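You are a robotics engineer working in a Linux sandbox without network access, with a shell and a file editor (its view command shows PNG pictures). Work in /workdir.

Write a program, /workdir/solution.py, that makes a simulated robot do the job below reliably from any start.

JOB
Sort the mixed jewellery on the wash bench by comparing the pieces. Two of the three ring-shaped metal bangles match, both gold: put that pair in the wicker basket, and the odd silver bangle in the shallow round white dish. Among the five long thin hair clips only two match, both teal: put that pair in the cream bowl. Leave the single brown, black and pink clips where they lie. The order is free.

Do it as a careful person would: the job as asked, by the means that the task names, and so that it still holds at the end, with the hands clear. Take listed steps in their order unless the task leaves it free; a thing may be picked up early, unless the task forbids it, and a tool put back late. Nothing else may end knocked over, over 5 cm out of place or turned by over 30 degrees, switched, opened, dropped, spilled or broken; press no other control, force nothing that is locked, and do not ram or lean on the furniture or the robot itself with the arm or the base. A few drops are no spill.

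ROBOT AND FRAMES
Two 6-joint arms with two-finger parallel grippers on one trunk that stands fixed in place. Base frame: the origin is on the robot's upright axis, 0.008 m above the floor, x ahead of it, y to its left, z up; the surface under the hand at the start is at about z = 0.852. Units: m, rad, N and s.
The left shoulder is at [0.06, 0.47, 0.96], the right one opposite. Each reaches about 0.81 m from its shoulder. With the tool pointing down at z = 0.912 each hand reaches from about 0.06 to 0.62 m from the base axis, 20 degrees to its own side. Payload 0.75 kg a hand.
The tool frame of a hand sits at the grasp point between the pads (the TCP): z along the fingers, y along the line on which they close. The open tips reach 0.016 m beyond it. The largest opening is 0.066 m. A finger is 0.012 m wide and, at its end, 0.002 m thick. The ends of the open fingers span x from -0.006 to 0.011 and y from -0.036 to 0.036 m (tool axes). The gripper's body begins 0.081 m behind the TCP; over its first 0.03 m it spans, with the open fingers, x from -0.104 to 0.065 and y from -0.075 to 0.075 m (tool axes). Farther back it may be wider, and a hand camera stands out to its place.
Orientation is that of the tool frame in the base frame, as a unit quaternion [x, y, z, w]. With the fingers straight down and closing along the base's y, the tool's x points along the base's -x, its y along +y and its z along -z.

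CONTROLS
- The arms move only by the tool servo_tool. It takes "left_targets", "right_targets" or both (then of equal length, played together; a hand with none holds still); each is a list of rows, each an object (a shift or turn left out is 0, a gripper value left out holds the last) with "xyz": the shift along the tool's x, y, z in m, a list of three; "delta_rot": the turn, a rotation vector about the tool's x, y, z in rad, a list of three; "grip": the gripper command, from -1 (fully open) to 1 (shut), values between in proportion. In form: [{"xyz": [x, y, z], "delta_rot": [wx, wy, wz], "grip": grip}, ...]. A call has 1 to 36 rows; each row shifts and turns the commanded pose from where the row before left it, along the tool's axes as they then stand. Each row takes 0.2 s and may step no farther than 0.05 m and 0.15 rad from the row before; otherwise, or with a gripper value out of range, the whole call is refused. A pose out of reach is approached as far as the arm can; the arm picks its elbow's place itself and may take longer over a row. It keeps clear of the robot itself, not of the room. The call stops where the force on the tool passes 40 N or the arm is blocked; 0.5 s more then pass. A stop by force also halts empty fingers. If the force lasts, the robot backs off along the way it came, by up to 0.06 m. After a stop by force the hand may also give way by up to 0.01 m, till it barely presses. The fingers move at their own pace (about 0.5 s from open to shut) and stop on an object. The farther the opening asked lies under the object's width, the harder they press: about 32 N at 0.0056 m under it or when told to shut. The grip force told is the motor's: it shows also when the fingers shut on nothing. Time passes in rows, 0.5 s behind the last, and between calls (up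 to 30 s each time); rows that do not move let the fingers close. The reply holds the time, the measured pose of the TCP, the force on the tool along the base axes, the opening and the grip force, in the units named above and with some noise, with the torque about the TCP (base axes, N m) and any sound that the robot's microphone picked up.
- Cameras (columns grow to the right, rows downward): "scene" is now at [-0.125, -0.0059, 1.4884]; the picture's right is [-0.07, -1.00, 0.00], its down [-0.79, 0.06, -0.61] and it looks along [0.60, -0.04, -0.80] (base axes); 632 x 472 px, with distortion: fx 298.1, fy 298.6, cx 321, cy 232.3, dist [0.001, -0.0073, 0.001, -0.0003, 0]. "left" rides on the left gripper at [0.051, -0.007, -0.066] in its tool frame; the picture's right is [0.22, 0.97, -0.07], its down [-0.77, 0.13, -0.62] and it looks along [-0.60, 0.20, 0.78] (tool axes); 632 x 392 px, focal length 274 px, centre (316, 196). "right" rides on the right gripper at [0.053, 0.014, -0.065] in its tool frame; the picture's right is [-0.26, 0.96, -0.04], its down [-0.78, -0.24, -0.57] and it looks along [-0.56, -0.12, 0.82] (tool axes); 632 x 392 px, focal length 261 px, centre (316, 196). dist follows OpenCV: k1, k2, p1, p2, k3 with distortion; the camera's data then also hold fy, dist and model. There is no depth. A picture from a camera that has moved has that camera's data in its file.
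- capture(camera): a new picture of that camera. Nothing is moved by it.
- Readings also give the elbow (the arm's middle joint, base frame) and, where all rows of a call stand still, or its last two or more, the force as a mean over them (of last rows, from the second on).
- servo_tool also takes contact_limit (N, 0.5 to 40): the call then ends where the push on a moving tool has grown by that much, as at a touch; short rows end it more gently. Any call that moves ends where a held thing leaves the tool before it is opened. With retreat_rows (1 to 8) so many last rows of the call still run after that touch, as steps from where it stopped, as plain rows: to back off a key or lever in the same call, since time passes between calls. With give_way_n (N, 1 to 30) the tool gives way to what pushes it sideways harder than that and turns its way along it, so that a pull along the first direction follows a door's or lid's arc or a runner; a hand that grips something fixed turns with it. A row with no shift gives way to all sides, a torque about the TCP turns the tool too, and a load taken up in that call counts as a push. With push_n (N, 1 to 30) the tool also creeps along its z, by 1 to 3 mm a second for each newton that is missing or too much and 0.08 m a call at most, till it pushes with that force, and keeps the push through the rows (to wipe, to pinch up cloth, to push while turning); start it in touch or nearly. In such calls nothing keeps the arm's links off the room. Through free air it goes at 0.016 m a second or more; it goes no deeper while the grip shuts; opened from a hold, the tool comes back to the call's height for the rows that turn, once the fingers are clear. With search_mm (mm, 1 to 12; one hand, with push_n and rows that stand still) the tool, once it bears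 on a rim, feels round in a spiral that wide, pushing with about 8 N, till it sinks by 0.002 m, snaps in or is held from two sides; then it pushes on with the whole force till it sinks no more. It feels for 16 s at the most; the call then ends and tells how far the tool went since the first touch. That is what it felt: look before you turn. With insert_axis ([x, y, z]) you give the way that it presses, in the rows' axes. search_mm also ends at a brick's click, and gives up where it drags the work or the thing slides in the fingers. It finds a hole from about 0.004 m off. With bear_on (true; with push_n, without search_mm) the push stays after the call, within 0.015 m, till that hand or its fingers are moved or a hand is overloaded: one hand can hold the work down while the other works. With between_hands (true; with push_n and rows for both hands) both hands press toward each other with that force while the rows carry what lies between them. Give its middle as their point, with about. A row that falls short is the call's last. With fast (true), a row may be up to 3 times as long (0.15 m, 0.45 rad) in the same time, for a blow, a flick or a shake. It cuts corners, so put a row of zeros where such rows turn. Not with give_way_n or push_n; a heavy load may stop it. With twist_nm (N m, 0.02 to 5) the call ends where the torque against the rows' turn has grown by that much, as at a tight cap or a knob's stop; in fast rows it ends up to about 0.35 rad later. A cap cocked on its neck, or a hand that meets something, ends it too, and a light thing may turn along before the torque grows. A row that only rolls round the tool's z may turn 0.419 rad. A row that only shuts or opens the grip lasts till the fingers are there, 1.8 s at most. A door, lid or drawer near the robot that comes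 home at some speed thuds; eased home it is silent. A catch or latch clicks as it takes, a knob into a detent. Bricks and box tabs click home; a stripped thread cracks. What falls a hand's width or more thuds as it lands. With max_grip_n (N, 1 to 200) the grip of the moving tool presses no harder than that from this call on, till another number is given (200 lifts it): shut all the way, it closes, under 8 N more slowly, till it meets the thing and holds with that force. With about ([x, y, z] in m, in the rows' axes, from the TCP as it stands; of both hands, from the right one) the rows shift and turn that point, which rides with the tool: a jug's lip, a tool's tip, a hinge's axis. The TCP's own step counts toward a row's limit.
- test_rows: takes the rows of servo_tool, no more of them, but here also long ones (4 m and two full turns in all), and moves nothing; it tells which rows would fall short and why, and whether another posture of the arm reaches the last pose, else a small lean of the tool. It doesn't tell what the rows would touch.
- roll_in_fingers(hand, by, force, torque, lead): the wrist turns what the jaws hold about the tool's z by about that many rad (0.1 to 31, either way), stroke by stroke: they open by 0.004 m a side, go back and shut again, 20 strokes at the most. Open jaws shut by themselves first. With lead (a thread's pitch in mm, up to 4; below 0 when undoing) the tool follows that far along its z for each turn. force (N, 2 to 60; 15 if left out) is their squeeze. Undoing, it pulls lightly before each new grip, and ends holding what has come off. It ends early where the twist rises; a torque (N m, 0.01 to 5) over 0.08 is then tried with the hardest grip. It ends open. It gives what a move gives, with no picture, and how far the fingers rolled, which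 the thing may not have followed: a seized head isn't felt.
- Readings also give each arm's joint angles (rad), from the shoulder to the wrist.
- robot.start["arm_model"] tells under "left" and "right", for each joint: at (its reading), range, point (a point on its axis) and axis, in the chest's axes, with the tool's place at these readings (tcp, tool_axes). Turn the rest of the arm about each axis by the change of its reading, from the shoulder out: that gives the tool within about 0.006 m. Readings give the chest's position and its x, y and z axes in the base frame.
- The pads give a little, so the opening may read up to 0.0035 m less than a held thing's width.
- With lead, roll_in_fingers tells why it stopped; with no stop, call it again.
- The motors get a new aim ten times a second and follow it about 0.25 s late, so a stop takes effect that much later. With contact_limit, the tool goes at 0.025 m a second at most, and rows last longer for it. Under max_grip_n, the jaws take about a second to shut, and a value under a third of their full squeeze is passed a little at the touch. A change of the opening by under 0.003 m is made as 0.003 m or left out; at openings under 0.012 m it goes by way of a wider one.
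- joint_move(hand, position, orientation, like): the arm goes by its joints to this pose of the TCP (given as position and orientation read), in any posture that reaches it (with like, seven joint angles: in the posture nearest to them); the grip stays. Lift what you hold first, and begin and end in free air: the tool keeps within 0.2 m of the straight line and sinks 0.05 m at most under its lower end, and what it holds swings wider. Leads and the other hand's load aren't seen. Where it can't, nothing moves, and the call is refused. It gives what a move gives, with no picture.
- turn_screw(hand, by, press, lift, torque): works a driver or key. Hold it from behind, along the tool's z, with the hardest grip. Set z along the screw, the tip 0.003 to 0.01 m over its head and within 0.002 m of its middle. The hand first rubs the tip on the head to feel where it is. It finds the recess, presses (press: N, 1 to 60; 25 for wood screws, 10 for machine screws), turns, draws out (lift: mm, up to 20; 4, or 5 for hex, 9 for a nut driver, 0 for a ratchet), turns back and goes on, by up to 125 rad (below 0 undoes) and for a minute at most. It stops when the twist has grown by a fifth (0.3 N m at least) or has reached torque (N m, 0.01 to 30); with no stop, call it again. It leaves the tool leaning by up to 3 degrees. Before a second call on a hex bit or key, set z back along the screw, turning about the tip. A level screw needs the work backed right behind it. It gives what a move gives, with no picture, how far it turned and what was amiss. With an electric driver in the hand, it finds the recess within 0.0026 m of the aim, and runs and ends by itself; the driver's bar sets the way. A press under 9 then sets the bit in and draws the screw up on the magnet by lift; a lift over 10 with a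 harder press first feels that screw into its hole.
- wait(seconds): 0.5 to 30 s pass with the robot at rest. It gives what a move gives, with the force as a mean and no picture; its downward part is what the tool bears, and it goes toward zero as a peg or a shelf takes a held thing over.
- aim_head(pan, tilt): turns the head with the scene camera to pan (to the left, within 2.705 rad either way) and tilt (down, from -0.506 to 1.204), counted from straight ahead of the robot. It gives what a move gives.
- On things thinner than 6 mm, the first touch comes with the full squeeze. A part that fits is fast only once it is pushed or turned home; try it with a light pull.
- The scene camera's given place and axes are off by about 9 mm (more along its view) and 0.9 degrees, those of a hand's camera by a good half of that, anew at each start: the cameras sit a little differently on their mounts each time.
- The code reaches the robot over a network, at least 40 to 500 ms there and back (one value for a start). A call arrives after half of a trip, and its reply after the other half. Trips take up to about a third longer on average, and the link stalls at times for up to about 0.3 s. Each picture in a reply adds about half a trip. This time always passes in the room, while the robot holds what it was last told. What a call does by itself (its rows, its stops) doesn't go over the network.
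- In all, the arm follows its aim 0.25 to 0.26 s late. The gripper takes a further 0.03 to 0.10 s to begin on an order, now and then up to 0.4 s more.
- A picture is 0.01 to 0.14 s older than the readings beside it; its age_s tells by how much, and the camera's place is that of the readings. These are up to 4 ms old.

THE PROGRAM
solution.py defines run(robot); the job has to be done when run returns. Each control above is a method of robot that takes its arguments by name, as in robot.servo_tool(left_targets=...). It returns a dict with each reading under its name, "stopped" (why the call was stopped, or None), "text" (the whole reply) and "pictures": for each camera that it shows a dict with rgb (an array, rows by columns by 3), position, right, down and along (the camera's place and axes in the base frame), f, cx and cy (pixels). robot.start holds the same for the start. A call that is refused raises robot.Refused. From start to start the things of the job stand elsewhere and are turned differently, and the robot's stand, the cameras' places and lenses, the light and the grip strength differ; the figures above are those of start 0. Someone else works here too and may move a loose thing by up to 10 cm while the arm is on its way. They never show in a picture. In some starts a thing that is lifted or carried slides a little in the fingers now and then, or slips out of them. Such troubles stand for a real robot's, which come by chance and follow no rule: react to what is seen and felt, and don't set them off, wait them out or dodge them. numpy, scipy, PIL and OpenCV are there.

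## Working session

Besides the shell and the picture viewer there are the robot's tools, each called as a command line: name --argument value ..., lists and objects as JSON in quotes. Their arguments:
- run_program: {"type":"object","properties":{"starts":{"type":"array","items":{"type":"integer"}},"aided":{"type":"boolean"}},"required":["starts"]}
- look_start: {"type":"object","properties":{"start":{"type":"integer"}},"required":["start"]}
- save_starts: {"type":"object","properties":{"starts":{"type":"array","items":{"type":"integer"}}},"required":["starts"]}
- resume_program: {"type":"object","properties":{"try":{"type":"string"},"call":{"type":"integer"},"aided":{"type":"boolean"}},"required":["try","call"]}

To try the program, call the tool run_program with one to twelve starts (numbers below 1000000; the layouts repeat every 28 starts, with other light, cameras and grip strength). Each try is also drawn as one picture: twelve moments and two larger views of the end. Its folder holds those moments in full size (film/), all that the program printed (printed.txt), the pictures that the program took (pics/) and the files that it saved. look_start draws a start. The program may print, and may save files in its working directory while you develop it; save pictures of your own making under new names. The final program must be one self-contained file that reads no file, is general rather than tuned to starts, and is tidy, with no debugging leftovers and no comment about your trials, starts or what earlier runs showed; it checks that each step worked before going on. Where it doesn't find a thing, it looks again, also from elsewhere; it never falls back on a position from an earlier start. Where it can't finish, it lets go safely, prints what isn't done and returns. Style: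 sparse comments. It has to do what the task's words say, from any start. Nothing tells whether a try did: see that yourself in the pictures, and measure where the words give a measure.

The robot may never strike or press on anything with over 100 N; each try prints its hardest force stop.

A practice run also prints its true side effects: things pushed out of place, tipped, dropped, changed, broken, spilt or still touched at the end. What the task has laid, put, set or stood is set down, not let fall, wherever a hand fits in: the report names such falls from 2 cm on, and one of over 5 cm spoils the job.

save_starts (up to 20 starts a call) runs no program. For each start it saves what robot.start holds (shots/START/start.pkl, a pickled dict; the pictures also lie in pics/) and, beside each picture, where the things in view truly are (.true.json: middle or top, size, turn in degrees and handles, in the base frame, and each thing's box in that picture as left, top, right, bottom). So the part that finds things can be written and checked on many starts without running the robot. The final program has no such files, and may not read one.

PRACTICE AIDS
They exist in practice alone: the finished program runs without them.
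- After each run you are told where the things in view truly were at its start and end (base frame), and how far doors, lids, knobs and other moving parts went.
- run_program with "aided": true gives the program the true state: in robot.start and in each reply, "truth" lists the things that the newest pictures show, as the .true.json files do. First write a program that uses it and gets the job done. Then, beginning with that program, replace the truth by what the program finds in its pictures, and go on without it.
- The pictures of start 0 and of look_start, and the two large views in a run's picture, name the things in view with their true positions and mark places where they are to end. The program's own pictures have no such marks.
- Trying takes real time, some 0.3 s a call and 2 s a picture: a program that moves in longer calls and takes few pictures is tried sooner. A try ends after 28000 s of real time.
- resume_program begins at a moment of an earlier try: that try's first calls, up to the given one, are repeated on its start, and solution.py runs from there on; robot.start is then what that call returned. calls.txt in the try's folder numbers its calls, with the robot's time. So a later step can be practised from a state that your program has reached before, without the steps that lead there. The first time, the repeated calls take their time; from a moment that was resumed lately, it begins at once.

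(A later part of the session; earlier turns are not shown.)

```bash
cd /workdir && cat src/c_job.py; cat src/z_dev.py; cat dev/build.sh
```

```text
class Sorter:
    def __init__(self, robot):
        self.robot = robot
        self.frame = Frame(np.array(robot.start["pictures"]["scene"]["position"]))
        self.arms = [Arm(robot, side, self.frame.origin) for side in ("left", "right")]
        self.bench = Bench()
        self.surveyed = None
        self.failures = []

    def sort(self):
        for _ in range(24):
            try:
                if not self.advance():
                    break
            except Blocked as reason:
                print("A move ended early:", reason)
                self.recover()

    def advance(self):
        """Looks at the bench and deals with one piece; tells whether there was anything to do."""
        self.survey()
        for arm in self.arms:
            if self.holds(arm):
                self.deliver(arm, self.home_of(arm.hold))
                return True
        piece = self.next_piece() or self.search()
        if piece:
            self.failures.append(piece.pos)
            if self.transfer(piece):
                self.failures.pop()
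        return bool(piece)

    def finish(self):
        for arm in self.arms:
            for _ in range(3):
                try:
                    self.put_aside(arm)
                    self.park(arm)
                    break
                except Blocked:
                    self.recover()
        for kind in WANTED:
            if self.bench.missing(kind):
                print(f"Not done: {NAME[kind]}s seen in the {HOME_OF[kind]}: {self.bench.count(kind)} of {WANTED[kind]}.")
        if not any(map(self.bench.missing, WANTED)):
            print("All five pieces are sorted.")

    def recover(self):
        for arm in self.arms:
            if not arm.parked:
                with contextlib.suppress(Blocked):
                    arm.withdraw()

    def park(self, arm):
        if not arm.parked:
            tip = np.array([0.25, 0.45 * np.sign(arm.shoulder[1]), 0.21]) - arm.origin * [1, 1, 0]
            arm.move(tip, DOWN, None if arm.hold else FULL_OPEN, over=self.bench.heights(), step=0.04)
            if not arm.calibrated:
                arm.calibrate()
            arm.parked = True

    def clear_way(self, arm):
        for other in self.arms:
            if other is not arm:
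                self.park(other)

    def scene(self):
        view = View(self.robot.capture(camera="scene")["pictures"]["scene"], -UP * NOMINAL_BENCH_Z)
        view.hide([hull for arm in self.arms if not arm.parked for hull in arm.hulls()], 4)
        return view

    def has_moved(self, thing):
        """Whether a thing has left its place since the last survey; None if an arm hides it."""
        return is_changed(self.surveyed, self.scene(), thing)

    def survey(self):
        for arm in self.arms:
            self.park(arm)
        for pan, tilt in ((0.0, 0.85), (0.25, 0.95), (-0.25, 0.75)):
            if len(self.bench.vessels) < 3:
                self.robot.aim_head(pan=pan, tilt=tilt)
            self.surveyed = self.scene()
            self.bench.read(self.surveyed)
            if len(self.bench.vessels) == 3:
                break
        dev("survey", *self.bench.vessels.values(), *self.bench.loose)  # DEV

    def home_of(self, piece):
        return self.bench.vessels.get(HOME_OF[piece.kind])

    def setbacks(self, piece):
        return sum(apart(piece.pos, place) < 0.025 for place in self.failures)

    def next_piece(self):
        pieces = [piece for piece in self.bench.loose
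                  if self.home_of(piece) and self.bench.missing(piece.kind) and self.setbacks(piece) < 4]
        return min(pieces, default=None,
                   key=lambda piece: (self.setbacks(piece) // 2, ["gold", "teal", "silver"].index(piece.kind), -piece.score))

    def search(self):
        """Looks with the hands into the vessels, behind them and elsewhere, till a missing piece shows."""
        bench = self.bench
        for stray in list(bench.loose):
            if not bench.missing(stray.kind) and not self.setbacks(stray):
                self.failures.append(stray.pos)
                bench.stored = [piece for piece in bench.stored if piece.kind != stray.kind]
                self.inspect(self.home_of(stray).pos)
        kinds = [kind for kind in sorted(WANTED, key=bench.missing, reverse=True) if HOME_OF[kind] in bench.vessels]
        spots = [bench.vessels[HOME_OF[kind]].pos + [ahead, 0, 0] for kind in kinds for ahead in (0.0, 0.11)]
        for spot in spots + list(lattice([-0.45, -0.25, 0.25, 0.45], [0.30, 0.50], [0.0])[:, [1, 0, 2]]):
            if self.next_piece() or not any(map(bench.missing, kinds)):
                break
            self.inspect(spot)
        return self.next_piece()

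    def inspect(self, spot):
        self.bench.inspect(self.look_down_on(spot), spot)

    def look_down_on(self, spot):
        """A hand camera picture of a place, from as steeply above as an arm can get."""
        self.frame.centre_on(spot)
        yaw, pitch = np.radians(lattice(np.arange(0, 360, 20), np.arange(-50, 51, 10))).T
        axes = tool_axes(yaw, pitch, 0 * yaw)
        sight = axes @ [-0.3, 0, 0.954]
        options = []
        for arm in self.arms:
            tips = spot + sight * 0.23 / sight[:, 2:] - axes @ (arm.camera_pos - TIP)
            cost = arm.strain(tips, axes) + 10 * (1 + sight[:, 2])
            options.append((cost.min(), arm, tips[cost.argmin()], axes[cost.argmin()]))
        cost, arm, tip, axes = min(options, key=lambda option: option[0])
        if np.isfinite(cost):
            self.clear_way(arm)
            arm.move(tip, axes, FULL_OPEN, over=self.bench.heights())
        return arm.look()

    def spots_in(self, target):
        return resting_spots(target, self.bench.count("teal") > 0)

    def plan(self, piece, heights):
        """A grasp and where it takes the piece: home, or else to a place where the other hand can go on."""
        home = self.home_of(piece)
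        grasp = plan_transfer(self.arms, piece, self.spots_in(home), heights)
        if not grasp:
            for place in self.bench.free_places(heights):
                if plan_transfer(self.arms, Thing(piece.kind, place.pos), self.spots_in(home), heights):
                    grasp = plan_transfer(self.arms, piece, self.spots_in(place), heights)
                    if grasp:
                        return grasp, place
        return grasp, home

    def transfer(self, piece):
        self.frame.centre_on(piece.pos)
        for _ in range(4):
            heights = self.bench.heights(without=piece)
            grasp, target = self.plan(piece, heights)
            if not grasp:
                return False
            dev("grasp", piece, grasp.arm.side, np.degrees(grasp.hold.pitch), np.degrees(np.arcsin(grasp.axes[2, 1])), grasp.opening, grasp.cost, target.kind)  # DEV
            self.clear_way(grasp.arm)
            tip, axes = grasp.pose(piece)
            grasp.arm.failed_poses.append((tip, axes))
            grasp.arm.move(stand_off(tip, axes), axes, grasp.opening, over=heights)
            expected = self.frame.origin + outline(piece)
            if not self.sight_piece(grasp.arm, piece):
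                return False
            if apart(self.frame.origin + outline(piece), expected).max() < 0.02:
                return self.pick(piece, grasp, way_out(piece, heights)) and self.deliver(grasp.arm, target)
            grasp.arm.failed_poses.pop()
        return False

    def spot(self, view, piece, reach, depth):
        """The piece as a picture shows it near its expected place, or None."""
        if piece.kind == "teal":
            found = [clip for clip in find_clips(view, patch(piece.pos, reach + 0.05, CELL)) if not self.bench.is_home(clip)]
        else:
            found = [ring for ring in find_rings(view, patch(piece.pos, reach, CELL if reach > 0.04 else 0.002), depth)
                     if ring.score > 0.5 and nearest([piece] + self.bench.stored, ring.pos, reach) is piece]
        dev("spot", *found)  # DEV
        return min((other for other in found if apart(other.pos, piece.pos) < reach), default=None,
                   key=lambda other: apart(other.pos, piece.pos) - 0.1 * other.score
                   + 0.05 * abs(wrap(other.yaw - piece.yaw, np.pi)))

    def sight_piece(self, arm, piece):
        """Checks from close up that a piece is there and is what it seemed, and lines up on it."""
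        seen = self.spot(arm.look(), piece, 0.055, 0.025)
        if not seen:
            self.bench.loose.remove(piece)
            return False
        if seen.kind != piece.kind and not piece.close and not -0.3 < seen.tint < 0.0:
            self.bench.loose.remove(piece)
            self.bench.add([replace(seen, pos=piece.pos, close=True)])
            return False
        # A large offset is the cameras' error only if the scene camera still sees the piece in its place.
        if apart(seen.pos, piece.pos) > 0.015 and not piece.close and self.has_moved(piece) is not False:
            self.park(arm)
            if self.has_moved(piece):
                return False
        self.frame.line_up(piece, seen)
        return True

    def pick(self, piece, grasp, away):
        """Takes up a piece, shutting and lifting so that it moves away from a close neighbour."""
        arm, width = grasp.arm, CLIP_WIDTH if piece.kind == "teal" else RING_OUT - RING_IN
        across = grasp.axes[:, 1] * [1, 1, 0]
        grasp.tip = grasp.tip + across * (away @ turn(2, piece.yaw) @ across) * (grasp.opening - width) / 6
        tip, axes = grasp.pose(piece)
        arm.move(tip + HOVER * UP, axes, step=0.02)
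        for _ in range(3):
            arm.centre(tip)
            seen = self.spot(arm.look(), piece, 0.02, 0.01)
            if not seen:
                arm.withdraw()
                return False
            self.frame.line_up(piece, seen)
            tip, axes = grasp.pose(piece)
            if apart(tip, arm.tip) < 0.004:
                break
        arm.move(arm.aimed_tip, axes)
        if arm.lower(tip, 0.015):
            dev("touch", arm.tip - tip)  # DEV
            self.frame.origin[2] += np.clip(arm.tip[2] - tip[2], -0.009, 0.005)
        if arm.tip[2] < tip[2] + 0.007 and arm.take(width):
            arm.hold = grasp.hold
            arm.failed_poses.pop()
            self.bench.loose.remove(piece)
            if not piece.close:
                self.frame.fix(piece.pos)
            if piece.kind == "teal" and away.any():
                arm.move(arm.aimed_tip + 0.016 * away + 0.004 * UP, axes, step=0.004)
        else:
            arm.grip(grasp.opening)
        arm.withdraw()
        return self.holds(arm)

    @staticmethod
    def holds(arm):
        if arm.hold and arm.opening < 0.0012:
            print(f"The {NAME[arm.hold.kind]} slipped out of the fingers.")
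            dev("LOST")  # DEV
            arm.hold = None
        return bool(arm.hold)

    def deliver(self, arm, target):
        watch = target.kind != "bench"
        for _ in range(4):
            if self.place(arm, target, watch):
                return True
            if not arm.hold:
                return False
            self.survey()
            again = self.bench.vessels.get(target.kind, target)
            watch, target = apart(again.pos, target.pos) > 0.004, again
        self.put_aside(arm)
        return False

    def put_aside(self, arm):
        for place in self.bench.free_places(self.bench.heights()):
            if self.holds(arm):
                self.place(arm, place, watch=False)

    def place(self, arm, target, watch):
        """Sets the held piece down in a vessel or on the bench; with watch, only if the target stays put."""
        self.frame.centre_on(target.pos)
        hold, heights, spots = arm.hold, self.bench.heights(), self.spots_in(target)
        cost, tip, axes = plan_release(arm, hold, spots, Space(heights, target.pos))
        if not np.isfinite(cost):
            return False
        dev("release", cost, tip + axes @ hold.offset - target.pos, np.degrees(np.arcsin(axes[2, :2])))  # DEV
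        arm.move(stand_off(tip, axes), axes, over=heights)
        if not self.holds(arm) or (watch and self.has_moved(target)):
            return False
        if target.kind in RIM_RADIUS:
            shift, score = rim_shift(arm.look(), target)
            dev("rim", shift, score)  # DEV
            self.frame.origin += 0.5 * shift * (score > 0.5)
        arm.failed_poses.append((tip, axes))
        arm.move(tip + HOVER * UP, axes, step=0.02)
        arm.centre(tip)
        ready = self.holds(arm) and not (watch and self.has_moved(target))
        if ready:
            arm.lower(tip, 0.0 if target.kind in RIM_RADIUS else 0.012)
        dev("set", ready, arm.tip - tip, arm.opening)  # DEV
        if not ready or arm.tip[2] > tip[2] + 0.02:
            arm.withdraw()
            return False
        arm.failed_poses.pop()
        arm.grip(release_opening(hold.kind))
        arm.hold = None
        arm.withdraw()
        resting = Thing(hold.kind, (tip + axes @ hold.offset) * [1, 1, 0] + UP * spots[0, 2], np.arctan2(*axes[1::-1, 0]))
        return target.kind == "bench" or self.confirm(arm, resting)

    def confirm(self, arm, resting):
        """Checks that one more piece now lies in the vessel, if need be from straight above."""
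        arm.grip(FULL_OPEN)
        seen = self.find_stored(arm.look(), resting) or self.find_stored(self.look_down_on(resting.pos * [1, 1, 0]), resting)
        if seen:
            self.bench.stored.append(seen)
        return bool(seen)

    def find_stored(self, view, resting):
        if resting.kind == "teal":
            cover = teal_cover(view, self.home_of(resting))
            dev("cover", cover)  # DEV
            return resting if cover > 0.35 + 0.8 * self.bench.count("teal") else None
        ring = self.spot(view, resting, 0.04, 0.01)
        settled = ring and replace(resting, pos=ring.pos)
        return settled if ring and self.bench.is_home(settled) else None


def run(robot):
    sorter = Sorter(robot)
    try:
        sorter.sort()
    finally:
        sorter.finish()


import pickle as _pickle, time as _time
np.set_printoptions(precision=4, suppress=True, linewidth=220)
_LOG, _MOVES, _STATE = [], [], {"t": 0, "out": None}


def _fmt(x):
    if isinstance(x, Thing):
        return "<%s %.3f,%.3f,%.3f y%d k%.2f s%.2f t%.2f>" % (x.kind, *x.pos, np.degrees(x.yaw), x.scale, x.score, x.tint)
    return "%.4g" % x if isinstance(x, (float, np.floating)) else str(x)


def dev(*args):
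    line = "%6.1f " % _STATE["t"] + " ".join(_fmt(a) for a in args)
    if _STATE["out"]:
        _STATE["out"].write(line + "\n"); _STATE["out"].flush()
    elif _STATE.get("echo"):
        print(line)


class _Spy:
    def __init__(self, robot):
        self.robot, self.start, self.Refused, self.last, self.n = robot, robot.start, robot.Refused, robot.start, 0

    def aim_head(self, **kw):
        return self.robot.aim_head(**kw)

    def servo_tool(self, **kw):
        r = self.last = self.robot.servo_tool(**kw)
        _STATE["t"] = r["t"]
        h = "left" if "left_targets" in kw else "right"
        arm = _STATE["sorter"].arms[h == "right"]
        _MOVES.append((r["t"], h, r[h + "_position"], r[h + "_orientation"], r[h + "_opening"], bool(arm.hold),
                       [t for t in r.get("truth") or [] if t["name"] in ("bangle", "hair clip") and "centre" in t]))
        R = Rotation.from_quat(r[h + "_orientation"]).as_matrix()
        dev("    .", h[0], len(kw[h + "_targets"]), r[h + "_position"] + R @ TIP, "lag", np.round((r[h + "_position"] - arm.aim[0]) * 1000, 1),
            "F", r[h + "_wrist_force"], r[h + "_opening"], "elb", r[h + "_joint angles"][3], r["stopped"] or "")
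        return r

    def capture(self, camera):
        r = self.robot.capture(camera=camera)
        s = _STATE["sorter"]
        arm = s.arms[camera == "right"]
        _LOG.append(dict(cam=camera, t=_STATE["t"], truth=r.get("truth"), pic={k: v for k, v in r["pictures"][camera].items() if k != "rgb"},
                         origin=s.frame.origin.copy(), shift=arm.camera_shift, campos=arm.camera_pos, axes=arm.axes, opening=arm.opening,
                         hold=arm.hold and dict(arm.hold.__dict__), parked=[a.parked for a in s.arms],
                         vessels={k: dict(v.__dict__) for k, v in s.bench.vessels.items()}))
        near = [t for t in r.get("truth") or [] if t["name"] in ("bangle", "hair clip", "salts bowl", "spare soap dish") and "centre" in t
                and camera != "scene" and np.linalg.norm((t["centre"] - arm.tcp)[:2]) < 0.11]
        dev("  pic", len(_LOG) - 1, camera, *["{%s %.3f,%.3f,%.3f y%d t%d}" % (t["name"][-4:], *(np.r_[t["centre"][:2], t["foot_top_z"][0]] - s.frame.origin), t["yaw"], t["tilt"]) for t in near])
        return r


_run, _init = run, Sorter.__init__


def _spy_init(self, robot):
    _STATE["sorter"] = self
    _init(self, robot)


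Sorter.__init__ = _spy_init


def run(robot):
    _STATE["out"] = open("dev.txt", "w")
    try:
        _run(_Spy(robot))
    finally:
        _pickle.dump(_LOG, open("log.pkl", "wb"))
        _pickle.dump(_MOVES, open("moves.pkl", "wb"))
cd /workdir
cat src/a_see.py src/b_plan.py src/c_job.py src/z_dev.py > dev/sol.py
if [ "$1" = final ]; then cat src/a_see.py src/b_plan.py src/c_job.py | grep -v '# DEV' > solution.py; else cp dev/sol.py solution.py; fi
python3 -m py_compile solution.py
```

```bash
cd /workdir && sed -n 328,410p src/a_see.py; sh dev/build.sh; ls; ls runs 2>/dev/null | head -30; cat dev/brief.py; cat dev/lg.sh
```

```text
    teal = view.teal * view.seen
    labels, _ = ndimage.label(view.at(teal, area + lift) > 0.5)
    sizes = np.bincount(labels.ravel()) * (area[1, 0, 0] - area[0, 0, 0]) ** 2
    clips = []
    for label in 1 + np.flatnonzero((sizes[1:] > 2e-4) & (sizes[1:] < 6e-3)):
        blob = area[labels == label]
        middle = blob.mean(0)
        points, size = patch(middle, 0.11, step), view.pixel_size(middle)
        value = view.at(2 * teal - view.seen * ~view.glare, points + lift)
        value[fill_jaws(value > 0, step)] = 1
        half, taken = (CLIP_LENGTH / 2, 0.0065 + size), list(clips)
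        for _ in range(3):
            for clip in taken:
                value[on_clip(clip, points, 0.003 + 3 * size) & (value > 0)] = 0
            _, _, yaw = best_box(value, step, half, 0.012, np.radians(np.arange(0, 180, 6)))
            score, offset, yaw = best_box(value, step, half, 0.012, yaw + np.radians(np.arange(-4, 5)))
            clip = Thing("teal", middle + offset, yaw, score=score)
            if score < 0.3 or value[on_clip(clip, points, 0)].mean() < 0.25:
                break
            centre_clip(clip, points, value)
            clip.tint = float(np.median(view.at(view.blue - view.log[..., 1], points[on_clip(clip, points, 0) & (value > 0)] + lift)))  # DEV
            taken.append(clip)
            if on_clip(clip, blob, 0).any():
                clips.append(clip)
    return sorted(clips, key=lambda clip: -clip.score)


def on_clip(clip, points, margin):
    local = np.abs((points - clip.pos) @ turn(2, clip.yaw))
    return (local[..., 0] < CLIP_LENGTH / 2 + margin) & (local[..., 1] < CLIP_WIDTH / 2 + margin)


def centre_clip(clip, points, value):
    """Lays a clip's axis on the middle line of its teal strip."""
    axes = turn(2, clip.yaw)
    local = (points - clip.pos) @ axes
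    strip = np.abs(local[..., 1]) < 0.015
    slices = []
    for along in np.arange(-0.042, 0.043, 0.006):
        cut = strip & (np.abs(local[..., 0] - along) < 0.003)
        if cut.any() and np.abs(value[cut]).mean() > 0.85 and 0.2 < (value[cut] > 0).mean() < 0.8:
            slices.append((along, local[..., 1][cut & (value > 0)].mean()))
    if len(slices) >= 5:
        along, across = np.array(slices).T
        slope = np.median([(across[j] - across[i]) / (along[j] - along[i])
                           for i, j in itertools.combinations(range(len(along)), 2)])
        clip.pos = clip.pos + axes[:, 1] * np.median(across - slope * along)
        clip.yaw += np.arctan(slope)


def rim_contrast(view, places, radii, gap):
    """How clearly circles part a pale inside from a darker outside."""
    out = circle(40)
    pale = np.dstack([view.blue, view.seen])
    inner, outer, deep = (view.at(pale, places[:, None] + out * radius[:, None, None])
                          for radius in (radii - gap, radii + gap, radii * 0.75))
    seen = inner[..., 1] * outer[..., 1] > 0.98
    inside = np.where(deep[..., 1] > 0.99, np.minimum(inner[..., 0], deep[..., 0] + 0.4), inner[..., 0])
    return (np.tanh((inside - outer[..., 0]) / 0.35) * seen).mean(1) / np.maximum(0.15 + 0.85 * seen.mean(1), 0.45)


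def find_rims(view, area, kind, count):
    """Pale round vessels of about the size of the given kind that stand at the places of a grid."""
    step, lift, radius = area[1, 0, 0] - area[0, 0, 0], UP * RIM_HEIGHT[kind], RIM_RADIUS[kind]
    coarse = np.array([rim_contrast(view, row + lift, np.full(len(row), radius), 0.011) for row in area])
    found = []
    for index in peaks(coarse, 0.25, int(0.04 / step), count):
        fit = np.r_[area[index][:2], radius]
        for gap in (0.007, max(0.002, 1.5 * view.pixel_size(area[index]))):
            fit, score = climb(lambda f: rim_contrast(view, f * [1, 1, 0] + lift, f[:, 2], gap), fit, (0.002, 0.0007))
        vessel = Thing(kind, fit * [1, 1, 0], scale=(fit[2] - view.pixel_size(area[index])) / radius, score=score)
        points = vessel.pos + lift + np.vstack([circle(24) * fit[2] * part for part in (0.3, 0.6, 0.8)])
        points = points[view.sees(points)]
        if 0.74 < vessel.scale < 1.16 and score > 0.45 and len(points):
            vessel.tint = float(np.median(view.at(view.cool, points)))
            found.append(vessel)
    return sorted(found, key=lambda vessel: -vessel.score)


def rim_shift(view, vessel):
    """How far from its expected place a close picture shows a vessel's rim, and how clearly."""
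    out = circle(72)
    radius, top = RIM_RADIUS[vessel.kind] * vessel.scale, vessel.pos + UP * RIM_HEIGHT[vessel.kind] * vessel.scale
__pycache__
dev
pics
runs
shots
solution.py
src
src_v9
start0
003_start0
004_start0
005_start28
006_start56
007_start0
008_start1
008_start2
008_start3
008_start6
009_start1
009_start15
009_start17
009_start19
010_start1
010_start17
010_start4
010_start5
010_start7
010_start8
import sys,re,glob
for a in sys.argv[1:]:
  r,s=(a.split(':')+['*'])[:2]
  for d in sorted(glob.glob('runs/%03d_start%s'%(int(r),s))):
    out='== '+d
    for l in open(d+'/dev.txt'):
        w=l.split()
        if len(w)<2: continue
        n=lambda:[float(x) for x in re.findall(r'(?<![a-z])-?\d+\.?\d*(?:e-\d+)?',l[8:])]
        mm=lambda v:','.join('%d'%round(1000*x) for x in v)
        k=w[1]
        if k=='grasp': out+='\n%d %s %s %s p%s r%s c%s%s'%(float(w[0]),w[2][1:],w[3][:-6],w[-6][0],w[-5],w[-4],w[-2][:4],' BENCH'*(w[-1]=='bench'))
        elif k=='spot': m=re.search(r' s0?(\S+)',l[12:]); out+=' '+(m.group(1) if m else 'NONE')
        elif k=='touch': out+=' T'+mm(n())
        elif k=='shut': out+=' shut'+mm(n())
        elif k=='release': out+=' rel%.1f'%n()[0]
        elif k=='rim': out+=' rim%s(%.2f)'%(mm(n()[:3]),n()[3])
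        elif k=='set': out+=' set%s%s'%('' if w[2]=='True' else 'NO',mm(n()[:3]))
        elif k=='cover': out+=' cov%.1f'%n()[0]
        elif k=='LOST': out+=' LOST'
        elif k=='inspect': out+=' I%d'%l.count('<')
        elif k=='ncc' and float(w[3])<.7: out+=' ncc%s%.2f'%(w[2],float(w[3]))
        elif 'stopped' in l or 'refused' in l: out+=' STOP@%s'%w[0]
    print(out)
# lg.sh run start from to [all]
f=$(printf 'runs/%03d_start%s/dev.txt' $1 $2)
if [ -n "$5" ]; then awk -v a=$3 -v b=$4 '$1>=a && $1<=b' $f | sed 's/ elb [0-9.]*//; s/  */ /g' | cut -c1-150
else awk -v a=$3 -v b=$4 '$1>=a && $1<=b' $f | grep -v '    \.\|scene$\|line_up\| survey\| ncc\|calibrate' | sed 's/ k1.00//g; s/  */ /g' | cut -c1-190; fi
```

run_program --starts '[4,17,9,10,11,12]' --aided true

```text
start 4: the program ran to its end; ended at 260 s after 209 calls; force stops 0; side effects: none; picture: runs/011_start4/film.png
truly, at the start (base frame, m): bangle middle [0.431, 0.2, 0.87], turned 80.0 degrees; guest basket top [0.38, 0.047, 0.87], turned -10.0 degrees; bangle middle [0.326, 0.241, 0.87], turned -45.0 degrees; hair clip middle [0.445, -0.354, 0.866], turned -55.0 degrees; salts bowl top [0.366, -0.154, 0.869], turned 74.0 degrees; hair clip middle [0.338, -0.295, 0.866], turned 139.0 degrees; bangle middle [0.508, -0.15, 0.87], turned 36.0 degrees; spare soap dish top [0.569, -0.01, 0.869], turned -78.0 degrees; hair clip middle [0.323, -0.349, 0.866], turned 30.0 degrees; hair clip middle [0.441, 0.372, 0.866], turned -71.0 degrees; hair clip middle [0.259, -0.181, 0.866], turned 90.0 degrees; salts bowl middle [0.366, -0.154, 0.89], turned 74.0 degrees; hair clip jaw middle [0.34, -0.297, 0.873], turned to -0.0 degrees (shut 0.0, open 19.0); hair clip jaw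 middle [0.259, -0.184, 0.873], turned to -0.0 degrees (shut 0.0, open 19.0); hair clip jaw middle [0.321, -0.351, 0.873], turned to -0.0 degrees (shut 0.0, open 19.0); guest basket middle [0.38, 0.047, 0.89], turned -10.0 degrees
truly, at the end (base frame, m): bangle middle [0.423, 0.032, 0.876], turned 98.0 degrees; guest basket top [0.381, 0.046, 0.87], turned -10.0 degrees; bangle middle [0.343, 0.047, 0.876], turned -78.0 degrees; hair clip middle [0.363, -0.161, 0.889], turned 41.0 degrees; salts bowl top [0.36, -0.16, 0.869], turned 79.0 degrees; hair clip middle [0.349, -0.166, 0.9], turned 100.0 degrees; bangle middle [0.576, -0.016, 0.875], turned -1.0 degrees; spare soap dish top [0.573, -0.014, 0.869], turned -85.0 degrees; hair clip middle [0.323, -0.349, 0.866], turned 30.0 degrees; hair clip middle [0.441, 0.372, 0.866], turned -71.0 degrees; hair clip middle [0.259, -0.181, 0.866], turned 90.0 degrees; hair clip jaw middle [0.321, -0.351, 0.873], turned to -0.0 degrees (shut 0.0, open 19.0); hair clip jaw middle [0.44, 0.375, 0.873], turned to -0.0 degrees (shut 0.0, open 19.0); pot lid middle [0.523, -0.368, 0.908], turned -92.0 degrees; hand lotion pump middle [0.572, -0.528, 1.031], slid to -0.0 (shut 0.0, open 0.013); hair clip jaw middle [0.259, -0.184, 0.873], turned to -0.0 degrees (shut 0.0, open 19.0)
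truly, parts that move: hair clip jaw turns from 0 (shut) to 19 (open) degrees: -0 at the start, -0 to -0 on the way, -0 at the end; hair clip jaw turns from 0 (shut) to 19 (open) degrees: -0 at the start, -0 to -0 on the way, -0 at the end; hair clip jaw turns from 0 (shut) to 19 (open) degrees: -0 at the start, -0 to -0 on the way, -0 at the end; hair clip jaw turns from 0 (shut) to 19 (open) degrees: -0 at the start, -0 to -0 on the way, -0 at the end; hair clip jaw turns from 0 (shut) to 19 (open) degrees: -0 at the start, -0 to -0 on the way, -0 at the end; soap blanks drawer slides from 0 (shut) to 328 (open) mm: 0 at the start, 0 to 0 on the way, 0 at the end; hair clip jaw turns from 0 (shut) to 19 (open) degrees: -0 at the start, -0 to -0 on the way, -0 at the end; hair clip jaw turns from 0 (shut) to 19 (open) degrees: -0 at the start, -0 to -0 on the way, -0 at the end
All five pieces are sorted.

start 17: the program ran to its end; ended at 442 s after 347 calls; force stops 0; side effects: hair clip was dropped, not set down; hair clip was dropped, not set down; hair clip was let fall 9 cm into its place; hair clip was let fall 8 cm into its place; picture: runs/011_start17/film.png
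truly, at the start (base frame, m): bangle middle [0.491, 0.28, 0.867], turned -89.0 degrees; guest basket top [0.395, 0.122, 0.867], turned 175.0 degrees; bangle middle [0.353, 0.285, 0.867], turned -68.0 degrees; hair clip middle [0.535, -0.23, 0.863], turned 19.0 degrees; salts bowl top [0.433, -0.144, 0.866], turned 80.0 degrees; hair clip middle [0.357, -0.359, 0.863], turned 113.0 degrees; bangle middle [0.553, -0.115, 0.867], turned -26.0 degrees; spare soap dish top [0.603, 0.049, 0.866], turned -74.0 degrees; hair clip middle [0.481, -0.328, 0.863], turned -154.0 degrees; hair clip middle [0.459, 0.412, 0.863], turned 30.0 degrees; hair clip middle [0.313, -0.14, 0.863], turned 86.0 degrees; hair clip jaw middle [0.313, -0.143, 0.87], turned to -0.0 degrees (shut 0.0, open 19.0); salts bowl middle [0.433, -0.144, 0.885], turned 80.0 degrees; hair clip jaw middle [0.358, -0.362, 0.87], turned to -0.0 degrees (shut 0.0, open 19.0); hair clip jaw middle [0.532, -0.231, 0.87], turned to -0.0 degrees (shut 0.0, open 19.0); hair clip jaw middle [0.483, -0.327, 0.87], turned to -0.0 degrees (shut 0.0, open 19.0)
truly, at the end (base frame, m): bangle middle [0.437, 0.132, 0.873], turned -37.0 degrees; guest basket top [0.397, 0.124, 0.867], turned 175.0 degrees; bangle middle [0.353, 0.109, 0.873], turned -92.0 degrees; hair clip middle [0.576, -0.213, 0.863], turned -90.0 degrees; salts bowl top [0.433, -0.144, 0.866], turned 80.0 degrees; bangle middle [0.598, 0.05, 0.872], turned 47.0 degrees; spare soap dish top [0.601, 0.05, 0.866], turned -74.0 degrees; hair clip middle [0.481, -0.328, 0.863], turned -154.0 degrees; hair clip middle [0.313, -0.14, 0.863], turned 86.0 degrees; hair clip jaw middle [0.456, 0.411, 0.87], turned to -0.0 degrees (shut 0.0, open 19.0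); hair clip jaw middle [0.483, -0.327, 0.87], turned to -0.0 degrees (shut 0.0, open 19.0); hand lotion pump middle [0.633, -0.476, 1.028], slid to -0.0 (shut 0.0, open 0.013); hair clip jaw middle [0.313, -0.143, 0.87], turned to -0.0 degrees (shut 0.0, open 19.0); wooden spatula middle [0.576, 0.403, 0.863], turned -87.0 degrees; hair clip jaw middle [0.412, -0.15, 0.893], turned to -0.0 degrees (shut 0.0, open 19.0); pot lid middle [0.58, -0.317, 0.9], turned -91.0 degrees
truly, parts that move: hair clip jaw turns from 0 (shut) to 19 (open) degrees: -0 at the start, -0 to -0 on the way, -0 at the end; hair clip jaw turns from 0 (shut) to 19 (open) degrees: -0 at the start, -0 to -0 on the way, -0 at the end; hair clip jaw turns from 0 (shut) to 19 (open) degrees: -0 at the start, -0 to -0 on the way, -0 at the end; hair clip jaw turns from 0 (shut) to 19 (open) degrees: -0 at the start, -0 to -0 on the way, -0 at the end; hair clip jaw turns from 0 (shut) to 19 (open) degrees: -0 at the start, -0 to -0 on the way, -0 at the end; hand lotion pump slides from 0 (shut) to 13 (open) mm: -0 at the start, -0 to -0 on the way, -0 at the end; soap blanks drawer slides from 0 (shut) to 328 (open) mm: 0 at the start, 0 to 0 on the way, 0 at the end; hair clip jaw turns from 0 (shut) to 19 (open) degrees: -0 at the start, -0 to -0 on the way, -0 at the end
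A move ended early: stopped in row 1 (right hand): the held thing left the tool; the commanded pose is now the measured one
The teal clip slipped out of the fingers.
A move ended early: stopped in row 4 (right hand): the held thing left the tool; the commanded pose is now the measured one
The teal clip slipped out of the fingers.
A move ended early: stopped in row 4 (right hand): the held thing left the tool; the commanded pose is now the measured one
The teal clip slipped out of the fingers.
A move ended early: stopped in row 4 (right hand): the held thing left the tool; the commanded pose is now the measured one
The teal clip slipped out of the fingers.
A move ended early: stopped in row 4 (right hand): the held thing left the tool; the commanded pose is now the measured one
The teal clip slipped out of the fingers.
Not done: teal clips seen in the bowl: 1 of 2.

start 9: the program ran to its end; ended at 285 s after 200 calls; force stops 0; side effects: none; picture: runs/011_start9/film.png
truly, at the start (base frame, m): bangle middle [0.496, 0.222, 0.866], turned -105.0 degrees; guest basket top [0.396, 0.099, 0.866], turned -11.0 degrees; bangle middle [0.344, 0.248, 0.866], turned 102.0 degrees; hair clip middle [0.411, -0.321, 0.862], turned -123.0 degrees; salts bowl top [0.404, -0.094, 0.865], turned 162.0 degrees; hair clip middle [0.351, -0.225, 0.862], turned 102.0 degrees; bangle middle [0.554, -0.094, 0.866], turned 98.0 degrees; spare soap dish top [0.599, 0.004, 0.865], turned -110.0 degrees; hair clip middle [0.31, -0.403, 0.862], turned -21.0 degrees; hair clip middle [0.421, 0.408, 0.862], turned -118.0 degrees; hair clip middle [0.297, -0.089, 0.862], turned 84.0 degrees; hair clip jaw middle [0.351, -0.227, 0.869], turned to -0.0 degrees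 (shut 0.0, open 19.0); hair clip jaw middle [0.297, -0.092, 0.869], turned to -0.0 degrees (shut 0.0, open 19.0); guest basket middle [0.396, 0.099, 0.885], turned -11.0 degrees; salts bowl middle [0.404, -0.094, 0.887], turned 162.0 degrees; hair clip jaw middle [0.412, -0.318, 0.869], turned to -0.0 degrees (shut 0.0, open 19.0)
truly, at the end (base frame, m): bangle middle [0.461, 0.061, 0.872], turned -83.0 degrees; guest basket top [0.399, 0.098, 0.866], turned -11.0 degrees; bangle middle [0.391, 0.074, 0.872], turned 97.0 degrees; salts bowl top [0.403, -0.095, 0.865], turned 162.0 degrees; hair clip middle [0.4, -0.093, 0.886], turned 73.0 degrees; bangle middle [0.601, 0.006, 0.871], turned 54.0 degrees; spare soap dish top [0.599, 0.004, 0.865], turned -110.0 degrees; hair clip middle [0.31, -0.403, 0.862], turned -21.0 degrees; hair clip middle [0.421, 0.408, 0.862], turned -118.0 degrees; hair clip middle [0.297, -0.089, 0.862], turned 84.0 degrees; hair clip jaw middle [0.308, -0.402, 0.869], turned to -0.0 degrees (shut 0.0, open 19.0); hair clip jaw middle [0.422, 0.411, 0.869], turned to -0.0 degrees (shut 0.0, open 19.0); hand lotion pump middle [0.573, -0.512, 1.027], slid to -0.0 (shut 0.0, open 0.013); pot lid middle [0.537, -0.348, 0.9], turned -97.0 degrees; hand lotion bottle middle [0.574, -0.504, 0.931], turned -7.0 degrees; hand balm pot middle [0.537, -0.348, 0.88], turned -97.0 degrees
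truly, parts that move: hair clip jaw turns from 0 (shut) to 19 (open) degrees: -0 at the start, -0 to -0 on the way, -0 at the end; hair clip jaw turns from 0 (shut) to 19 (open) degrees: -0 at the start, -0 to -0 on the way, -0 at the end; hair clip jaw turns from 0 (shut) to 19 (open) degrees: -0 at the start, -0 to -0 on the way, -0 at the end; hair clip jaw turns from 0 (shut) to 19 (open) degrees: -0 at the start, -0 to -0 on the way, -0 at the end; hair clip jaw turns from 0 (shut) to 19 (open) degrees: -0 at the start, -0 to -0 on the way, -0 at the end; hand lotion pump slides from 0 (shut) to 13 (open) mm: -0 at the start, -0 to -0 on the way, -0 at the end; soap blanks drawer slides from 0 (shut) to 328 (open) mm: 0 at the start, 0 to 0 on the way, 0 at the end; hair clip jaw turns from 0 (shut) to 19 (open) degrees: -0 at the start, -0 to -0 on the way, -0 at the end
All five pieces are sorted.

start 10: the program ran to its end; ended at 271 s after 226 calls; force stops 0; side effects: none; picture: runs/011_start10/film.png
truly, at the start (base frame, m): bangle middle [0.433, 0.281, 0.873], turned -145.0 degrees; guest basket top [0.398, 0.086, 0.873], turned 1.0 degrees; bangle middle [0.319, 0.266, 0.873], turned -38.0 degrees; hair clip middle [0.533, -0.199, 0.869], turned -66.0 degrees; salts bowl top [0.441, -0.131, 0.872], turned -105.0 degrees; hair clip middle [0.375, -0.231, 0.869], turned 80.0 degrees; bangle middle [0.544, -0.083, 0.873], turned 85.0 degrees; spare soap dish top [0.607, 0.08, 0.872], turned -93.0 degrees; hair clip middle [0.363, -0.376, 0.869], turned 103.0 degrees; hair clip middle [0.468, 0.453, 0.869], turned 134.0 degrees; hair clip middle [0.345, -0.14, 0.869], turned 72.0 degrees; hair clip jaw middle [0.344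, -0.143, 0.876], turned to -0.0 degrees (shut 0.0, open 19.0); guest basket middle [0.398, 0.086, 0.892], turned 1.0 degrees; salts bowl middle [0.441, -0.131, 0.894], turned -105.0 degrees; hair clip jaw middle [0.374, -0.234, 0.876], turned to -0.0 degrees (shut 0.0, open 19.0); hair clip jaw middle [0.532, -0.197, 0.876], turned to -0.0 degrees (shut 0.0, open 19.0)
truly, at the end (base frame, m): bangle middle [0.433, 0.095, 0.879], turned -128.0 degrees; guest basket top [0.398, 0.086, 0.873], turned 1.0 degrees; bangle middle [0.357, 0.083, 0.879], turned -84.0 degrees; hair clip middle [0.439, -0.143, 0.888], turned 79.0 degrees; bangle middle [0.605, 0.082, 0.878], turned 83.0 degrees; spare soap dish top [0.607, 0.08, 0.872], turned -93.0 degrees; hair clip middle [0.363, -0.376, 0.869], turned 103.0 degrees; hair clip middle [0.468, 0.453, 0.869], turned 134.0 degrees; hair clip middle [0.345, -0.14, 0.869], turned 72.0 degrees; hair clip jaw middle [0.364, -0.379, 0.876], turned to -0.0 degrees (shut 0.0, open 19.0); hair clip jaw middle [0.47, 0.451, 0.876], turned to -0.0 degrees (shut 0.0, open 19.0); wooden spatula middle [0.542, 0.442, 0.869], turned -82.0 degrees; hair clip jaw middle [0.344, -0.143, 0.876], turned to -0.0 degrees (shut 0.0, open 19.0); hair clip jaw middle [0.439, -0.143, 0.896], turned to -0.0 degrees (shut 0.0, open 19.0); face mask cup middle [0.608, 0.417, 0.897], turned -86.0 degrees; hair clip jaw middle [0.433, -0.127, 0.904], turned to -0.0 degrees (shut 0.0, open 19.0)
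truly, parts that move: hair clip jaw turns from 0 (shut) to 19 (open) degrees: -0 at the start, -0 to -0 on the way, -0 at the end; hair clip jaw turns from 0 (shut) to 19 (open) degrees: -0 at the start, -0 to -0 on the way, -0 at the end; hair clip jaw turns from 0 (shut) to 19 (open) degrees: -0 at the start, -0 to -0 on the way, -0 at the end; hair clip jaw turns from 0 (shut) to 19 (open) degrees: -0 at the start, -0 to -0 on the way, -0 at the end; hair clip jaw turns from 0 (shut) to 19 (open) degrees: -0 at the start, -0 to -0 on the way, -0 at the end; soap blanks drawer slides from 0 (shut) to 328 (open) mm: 0 at the start, 0 to 0 on the way, 0 at the end; hand lotion pump slides from 0 (shut) to 13 (open) mm: -0 at the start, -0 to -0 on the way, -0 at the end; hair clip jaw turns from 0 (shut) to 19 (open) degrees: -0 at the start, -0 to -0 on the way, -0 at the end
All five pieces are sorted.

start 11: the program ran to its end; ended at 358 s after 352 calls; force stops 0; side effects: none; picture: runs/011_start11/film.png
truly, at the start (base frame, m): bangle middle [0.431, 0.194, 0.867], turned -109.0 degrees; guest basket top [0.374, 0.06, 0.867], turned 6.0 degrees; bangle middle [0.297, 0.27, 0.867], turned -134.0 degrees; hair clip middle [0.511, -0.198, 0.863], turned 28.0 degrees; salts bowl top [0.377, -0.131, 0.866], turned -158.0 degrees; hair clip middle [0.368, -0.302, 0.863], turned -135.0 degrees; bangle middle [0.506, -0.118, 0.867], turned -85.0 degrees; spare soap dish top [0.557, 0.079, 0.866], turned -94.0 degrees; hair clip middle [0.356, -0.438, 0.863], turned 165.0 degrees; hair clip middle [0.417, 0.412, 0.863], turned 81.0 degrees; hair clip middle [0.268, -0.148, 0.863], turned 111.0 degrees; hair clip jaw middle [0.269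, -0.151, 0.871], turned to -0.0 degrees (shut 0.0, open 19.0); salts bowl middle [0.377, -0.131, 0.889], turned -158.0 degrees; guest basket middle [0.374, 0.06, 0.886], turned 6.0 degrees; hair clip jaw middle [0.37, -0.3, 0.871], turned to -0.0 degrees (shut 0.0, open 19.0); hair clip jaw middle [0.509, -0.2, 0.871], turned to -0.0 degrees (shut 0.0, open 19.0)
truly, at the end (base frame, m): bangle middle [0.414, 0.056, 0.873], turned -66.0 degrees; guest basket top [0.374, 0.059, 0.867], turned 6.0 degrees; bangle middle [0.336, 0.063, 0.873], turned 175.0 degrees; hair clip middle [0.381, -0.142, 0.895], turned 72.0 degrees; salts bowl top [0.378, -0.139, 0.866], turned -160.0 degrees; hair clip middle [0.377, -0.145, 0.883], turned -106.0 degrees; bangle middle [0.563, 0.084, 0.872], turned -38.0 degrees; spare soap dish top [0.56, 0.082, 0.866], turned -97.0 degrees; hair clip middle [0.356, -0.438, 0.863], turned 165.0 degrees; hair clip middle [0.417, 0.412, 0.863], turned 81.0 degrees; hair clip middle [0.268, -0.148, 0.863], turned 111.0 degrees; hair clip jaw middle [0.359, -0.438, 0.871], turned to -0.0 degrees (shut 0.0, open 19.0); hair clip jaw middle [0.417, 0.409, 0.871], turned to -0.0 degrees (shut 0.0, open 19.0); wooden spatula middle [0.491, 0.404, 0.863], turned -82.0 degrees; cleaning sponge middle [0.506, 0.606, 0.879]; hair clip jaw middle [0.269, -0.151, 0.871], turned to -0.0 degrees (shut 0.0, open 19.0)
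truly, parts that move: hair clip jaw turns from 0 (shut) to 19 (open) degrees: -0 at the start, -0 to -0 on the way, -0 at the end; hair clip jaw turns from 0 (shut) to 19 (open) degrees: -0 at the start, -0 to -0 on the way, -0 at the end; hair clip jaw turns from 0 (shut) to 19 (open) degrees: -0 at the start, -0 to -0 on the way, -0 at the end; hair clip jaw turns from 0 (shut) to 19 (open) degrees: -0 at the start, -0 to -0 on the way, -0 at the end; hair clip jaw turns from 0 (shut) to 19 (open) degrees: -0 at the start, -0 to -0 on the way, -0 at the end; soap blanks drawer slides from 0 (shut) to 328 (open) mm: 0 at the start, 0 to 0 on the way, 0 at the end; hair clip jaw turns from 0 (shut) to 19 (open) degrees: -0 at the start, -0 to -0 on the way, -0 at the end; hair clip jaw turns from 0 (shut) to 19 (open) degrees: -0 at the start, -0 to -0 on the way, -0 at the end
A move ended early: stopped in row 4 (right hand): the held thing left the tool; the commanded pose is now the measured one
The teal clip slipped out of the fingers.
A move ended early: stopped in row 4 (right hand): the held thing left the tool; the commanded pose is now the measured one
The teal clip slipped out of the fingers.
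A move ended early: stopped in row 4 (right hand): the held thing left the tool; the commanded pose is now the measured one
The teal clip slipped out of the fingers.
A move ended early: stopped in row 4 (right hand): the held thing left the tool; the commanded pose is now the measured one
The teal clip slipped out of the fingers.
All five pieces are sorted.

start 12: the program ran to its end; ended at 275 s after 204 calls; force stops 0; side effects: none; picture: runs/011_start12/film.png
truly, at the start (base frame, m): bangle middle [0.441, 0.382, 0.862], turned 102.0 degrees; guest basket top [0.343, 0.105, 0.862], turned -10.0 degrees; bangle middle [0.29, 0.273, 0.862], turned 148.0 degrees; hair clip middle [0.441, -0.319, 0.858], turned 58.0 degrees; salts bowl top [0.333, -0.081, 0.86], turned 8.0 degrees; hair clip middle [0.278, -0.215, 0.858], turned 25.0 degrees; bangle middle [0.466, -0.051, 0.862], turned 72.0 degrees; spare soap dish top [0.54, 0.056, 0.86], turned -91.0 degrees; hair clip middle [0.28, -0.343, 0.858], turned -115.0 degrees; hair clip middle [0.442, 0.454, 0.858], turned -25.0 degrees; hair clip middle [0.23, -0.195, 0.858], turned -91.0 degrees; salts bowl middle [0.333, -0.081, 0.882], turned 8.0 degrees; hair clip jaw middle [0.23, -0.192, 0.865], turned to -0.0 degrees (shut 0.0, open 19.0); guest basket middle [0.343, 0.105, 0.881], turned -10.0 degrees; hair clip jaw middle [0.276, -0.217, 0.865], turned to -0.0 degrees (shut 0.0, open 19.0); hair clip jaw middle [0.281, -0.341, 0.865], turned to -0.0 degrees (shut 0.0, open 19.0)
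truly, at the end (base frame, m): bangle middle [0.418, 0.079, 0.868], turned 51.0 degrees; guest basket top [0.363, 0.099, 0.862], turned -12.0 degrees; bangle middle [0.313, 0.105, 0.868], turned 90.0 degrees; hair clip middle [0.344, -0.076, 0.893], turned 135.0 degrees; salts bowl top [0.333, -0.081, 0.86], turned 8.0 degrees; hair clip middle [0.335, -0.079, 0.881], turned 47.0 degrees; bangle middle [0.54, 0.052, 0.867], turned 22.0 degrees; spare soap dish top [0.54, 0.056, 0.86], turned -91.0 degrees; hair clip middle [0.28, -0.343, 0.858], turned -115.0 degrees; hair clip middle [0.442, 0.454, 0.858], turned -25.0 degrees; hair clip middle [0.23, -0.195, 0.858], turned -91.0 degrees; hair clip jaw middle [0.281, -0.341, 0.865], turned to -0.0 degrees (shut 0.0, open 19.0); hair clip jaw middle [0.439, 0.455, 0.865], turned to -0.0 degrees (shut 0.0, open 19.0); hand lotion pump middle [0.567, -0.458, 1.023], slid to -0.0 (shut 0.0, open 0.013); hair clip jaw middle [0.23, -0.192, 0.865], turned to -0.0 degrees (shut 0.0, open 19.0); wooden spatula middle [0.515, 0.421, 0.857], turned -87.0 degrees
truly, parts that move: hair clip jaw turns from 0 (shut) to 19 (open) degrees: -0 at the start, -0 to -0 on the way, -0 at the end; hair clip jaw turns from 0 (shut) to 19 (open) degrees: -0 at the start, -0 to -0 on the way, -0 at the end; hair clip jaw turns from 0 (shut) to 19 (open) degrees: -0 at the start, -0 to -0 on the way, -0 at the end; hair clip jaw turns from 0 (shut) to 19 (open) degrees: -0 at the start, -0 to -0 on the way, -0 at the end; hair clip jaw turns from 0 (shut) to 19 (open) degrees: -0 at the start, -0 to -0 on the way, -0 at the end; hand lotion pump slides from 0 (shut) to 13 (open) mm: -0 at the start, -0 to -0 on the way, -0 at the end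; soap blanks drawer slides from 0 (shut) to 328 (open) mm: 0 at the start, 0 to 0 on the way, 0 at the end; hair clip jaw turns from 0 (shut) to 19 (open) degrees: -0 at the start, -0 to -0 on the way, -0 at the end
All five pieces are sorted.
```

```bash
cd /workdir && python3 dev/brief.py 11
```

```text
== runs/011_start10
7 gold 0.321,0.263 l p0 r0 c0.08 .81 .84 T-1,0,1 shut7 rel0.1 set0,-1,0 .78
48 gold 0.433,0.278 l p10 r0 c0.32 .84 .77 .78 T-1,0,4 shut4 rel0.3 set0,0,-2 .66
92 teal 0.378,-0.234 r p10 r0 c0.95 .85 .73 T1,0,0 shut12 rel0.8 rim2,0,1(0.71) set1,1,1 cov1.3 I0 I0 I2
157 teal 0.540,-0.200 r p0 r8 c9.68 .87 .82 T2,-2,-1 shut12 rel2.2 rim-4,4,0(0.65) set1,2,9 cov2.8
199 silver 0.558,-0.079, l p41 r24 c13.6 .72 .62 T6,2,37
221 silver 0.554,-0.087 l p47 r-8 c6.44 .75 .78 .63 .75 T0,-1,3 shut4 rel2.5 rim4,1,-4(0.46) set2,1,0 .68
== runs/011_start11
7 gold 0.312,0.288 l p0 r0 c0.09 .82 .81 .82 T0,-1,6 shut4 rel0.1 set-1,0,-2 .80
47 gold 0.451,0.211 l p10 r0 c0.63 .78 .65 .63 .65 T1,0,0 shut5 rel0.5 set2,0,0 .68
94 teal 0.534,-0.195 r p0 r-8 c0.81 .83 .68 .71 T-1,2,2 shut12 STOP@118.3 LOST
122 teal 0.540,-0.205 r p0 r-16 c1.52 .80 .57 .65 T-1,1,3 shut12 STOP@151.5 LOST
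155 teal 0.388,-0.301 r p0 r0 c0.36 .85 .70 .75 T-2,-1,0 shut12 rel0.4 rim2,-6,-9(0.66) set-3,-1,4 cov1.1
197 silver 0.532,-0.112 l p47 r-8 c8.95 .76 .57 .57 .58 T1,-5,10 shut4 rel4.2 rim2,-12,-5(0.45) set0,-4,11 .76
241 teal 0.542,-0.217 r p0 r-16 c5.52 .78 .53 .64 T-2,0,1 shut12 STOP@272.6 LOST
276 teal 0.543,-0.229 r p0 r-8 c5.30 .78 .56 .62 T-1,0,0 shut12 STOP@302.8 LOST
307 teal 0.548,-0.241 r p20 r-16 c6.52 .79 .57 .65 T-1,1,1 shut12 rel3.8 rim-10,-4,-8(0.31) set-2,0,12 cov1.1 cov1.6
== runs/011_start12
8 gold 0.287,0.268 l p0 r0 c0.12 .86 .83 .86 T1,-1,6 shut6 rel0.1 set-1,0,-2 .82
63 gold 0.438,0.378 l p10 r0 c0.34 .87 .80 .78 T0,-1,1 shut7 rel0.3 set0,-2,1 .71
119 teal 0.279,-0.223 r p0 r0 c1.18 .80 .73 T1,0,1 shut11 rel0.9 rim-2,0,2(0.78) set0,1,0 cov1.2
166 teal 0.443,-0.327 r p10 r0 c4.02 .85 .81 T1,1,2 shut11 rel3.4 rim-1,0,-1(0.62) set-4,6,5 cov2.6
221 silver 0.466,-0.056 r p41 r0 c5.33 .82 .80 T1,1,1 shut3 rel3.8 rim-7,-3,6(0.75) set0,-1,0 .60
== runs/011_start17
7 gold 0.346,0.294 l p0 r0 c0.05 .83 .80 .80 T1,1,2 shut6 rel0.1 set0,-1,-4 .73
53 gold 0.483,0.291 l p0 r0 c0.31 .83 .81 .76 T1,0,0 shut4 rel0.2 set1,2,0 .64
100 teal 0.359,-0.348 r p0 r0 c2.55 .68 .66 .62 T-1,0,2 shut10 rel2.4 rim0,6,6(0.65) STOP@128.4 LOST
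132 teal 0.530,-0.217 r p10 r-16 c3.39 .60 .53 .54 T0,-1,-1 shut10 rel2.1 STOP@170.0 LOST
174 teal 0.553,-0.194 r p0 r-8 c2.98 .83 .58 .61 T2,0,8 shut0
203 teal 0.556,-0.194 r p-10 r-16 c3.39 .72 .62 .65 T2,0,0 shut10 STOP@238.4 LOST
244 silver 0.552,-0.101 r p47 r-8 c7.72 .73 .60 T4,0,4 shut5 rel5.8 rim8,-14,14(0.50) set-2,1,0 .60
288 teal 0.562,-0.195 r p-10 r-16 c3.46 .76 .64 .66 T-1,-2,-1 shut10 STOP@326.3 LOST
331 teal 0.566,-0.196 r p-10 r-16 c3.55 .75 .63 T0,-3,0 shut10 STOP@364.3 LOST I0 I0 I2 I1 I1 I1 I0 I0 I0 I0 I0 I0 I0 I0
== runs/011_start4
7 gold 0.322,0.233 l p0 r0 c0.08 .84 .80 T1,0,4 shut5 rel0.1 set-1,0,-3 .78
53 gold 0.426,0.195 l p10 r0 c0.44 .86 NONE
68 gold 0.335,0.202 l p10 r0 c0.36 .85 .77 .81 T-1,0,4 shut3 rel0.3 set0,1,0 .79
119 teal 0.442,-0.352 r p28 r0 c2.42 .82 .70 T-2,-1,4 shut11 rel1.1 rim-5,-1,-5(0.65) set0,0,-1 cov1.1
165 teal 0.340,-0.298 r p-20 r0 c4.48 .84 .73 .69 T-1,0,2 shut11 rel3.5 rim6,-2,3(0.65) set1,0,0 cov2.4
214 silver 0.504,-0.149 r p41 r0 c5.66 .76 .69 T1,1,7 shut4 rel4.2 rim2,-1,-4(0.55) set1,2,1 .64
== runs/011_start9
8 gold 0.362,0.251 l p0 r0 c0.17 .89 .88 T-1,-1,1 shut4 rel0.2 set0,-1,-2 .74
62 gold 0.522,0.224 l p10 r0 c0.40 .85 .85 T1,-1,2 shut4 rel0.3 set2,-1,-2 .71
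120 teal 0.360,-0.235 r p0 r0 c0.63 .86 .78 T-2,0,1 shut12 rel0.5 rim1,0,-5(0.73) set0,1,0 cov1.4
172 teal 0.420,-0.331 r p10 r0 c3.25 .76 .82 .77 T-1,2,-1 shut12 rel2.8 rim4,-8,-4(0.59) set3,0,16 cov2.9
225 silver 0.576,-0.103 r p35 r0 c5.80 .80 .76 .70 T0,0,4 shut4 rel4.2 rim8,-4,-10(0.75) set1,1,-1 .69
```

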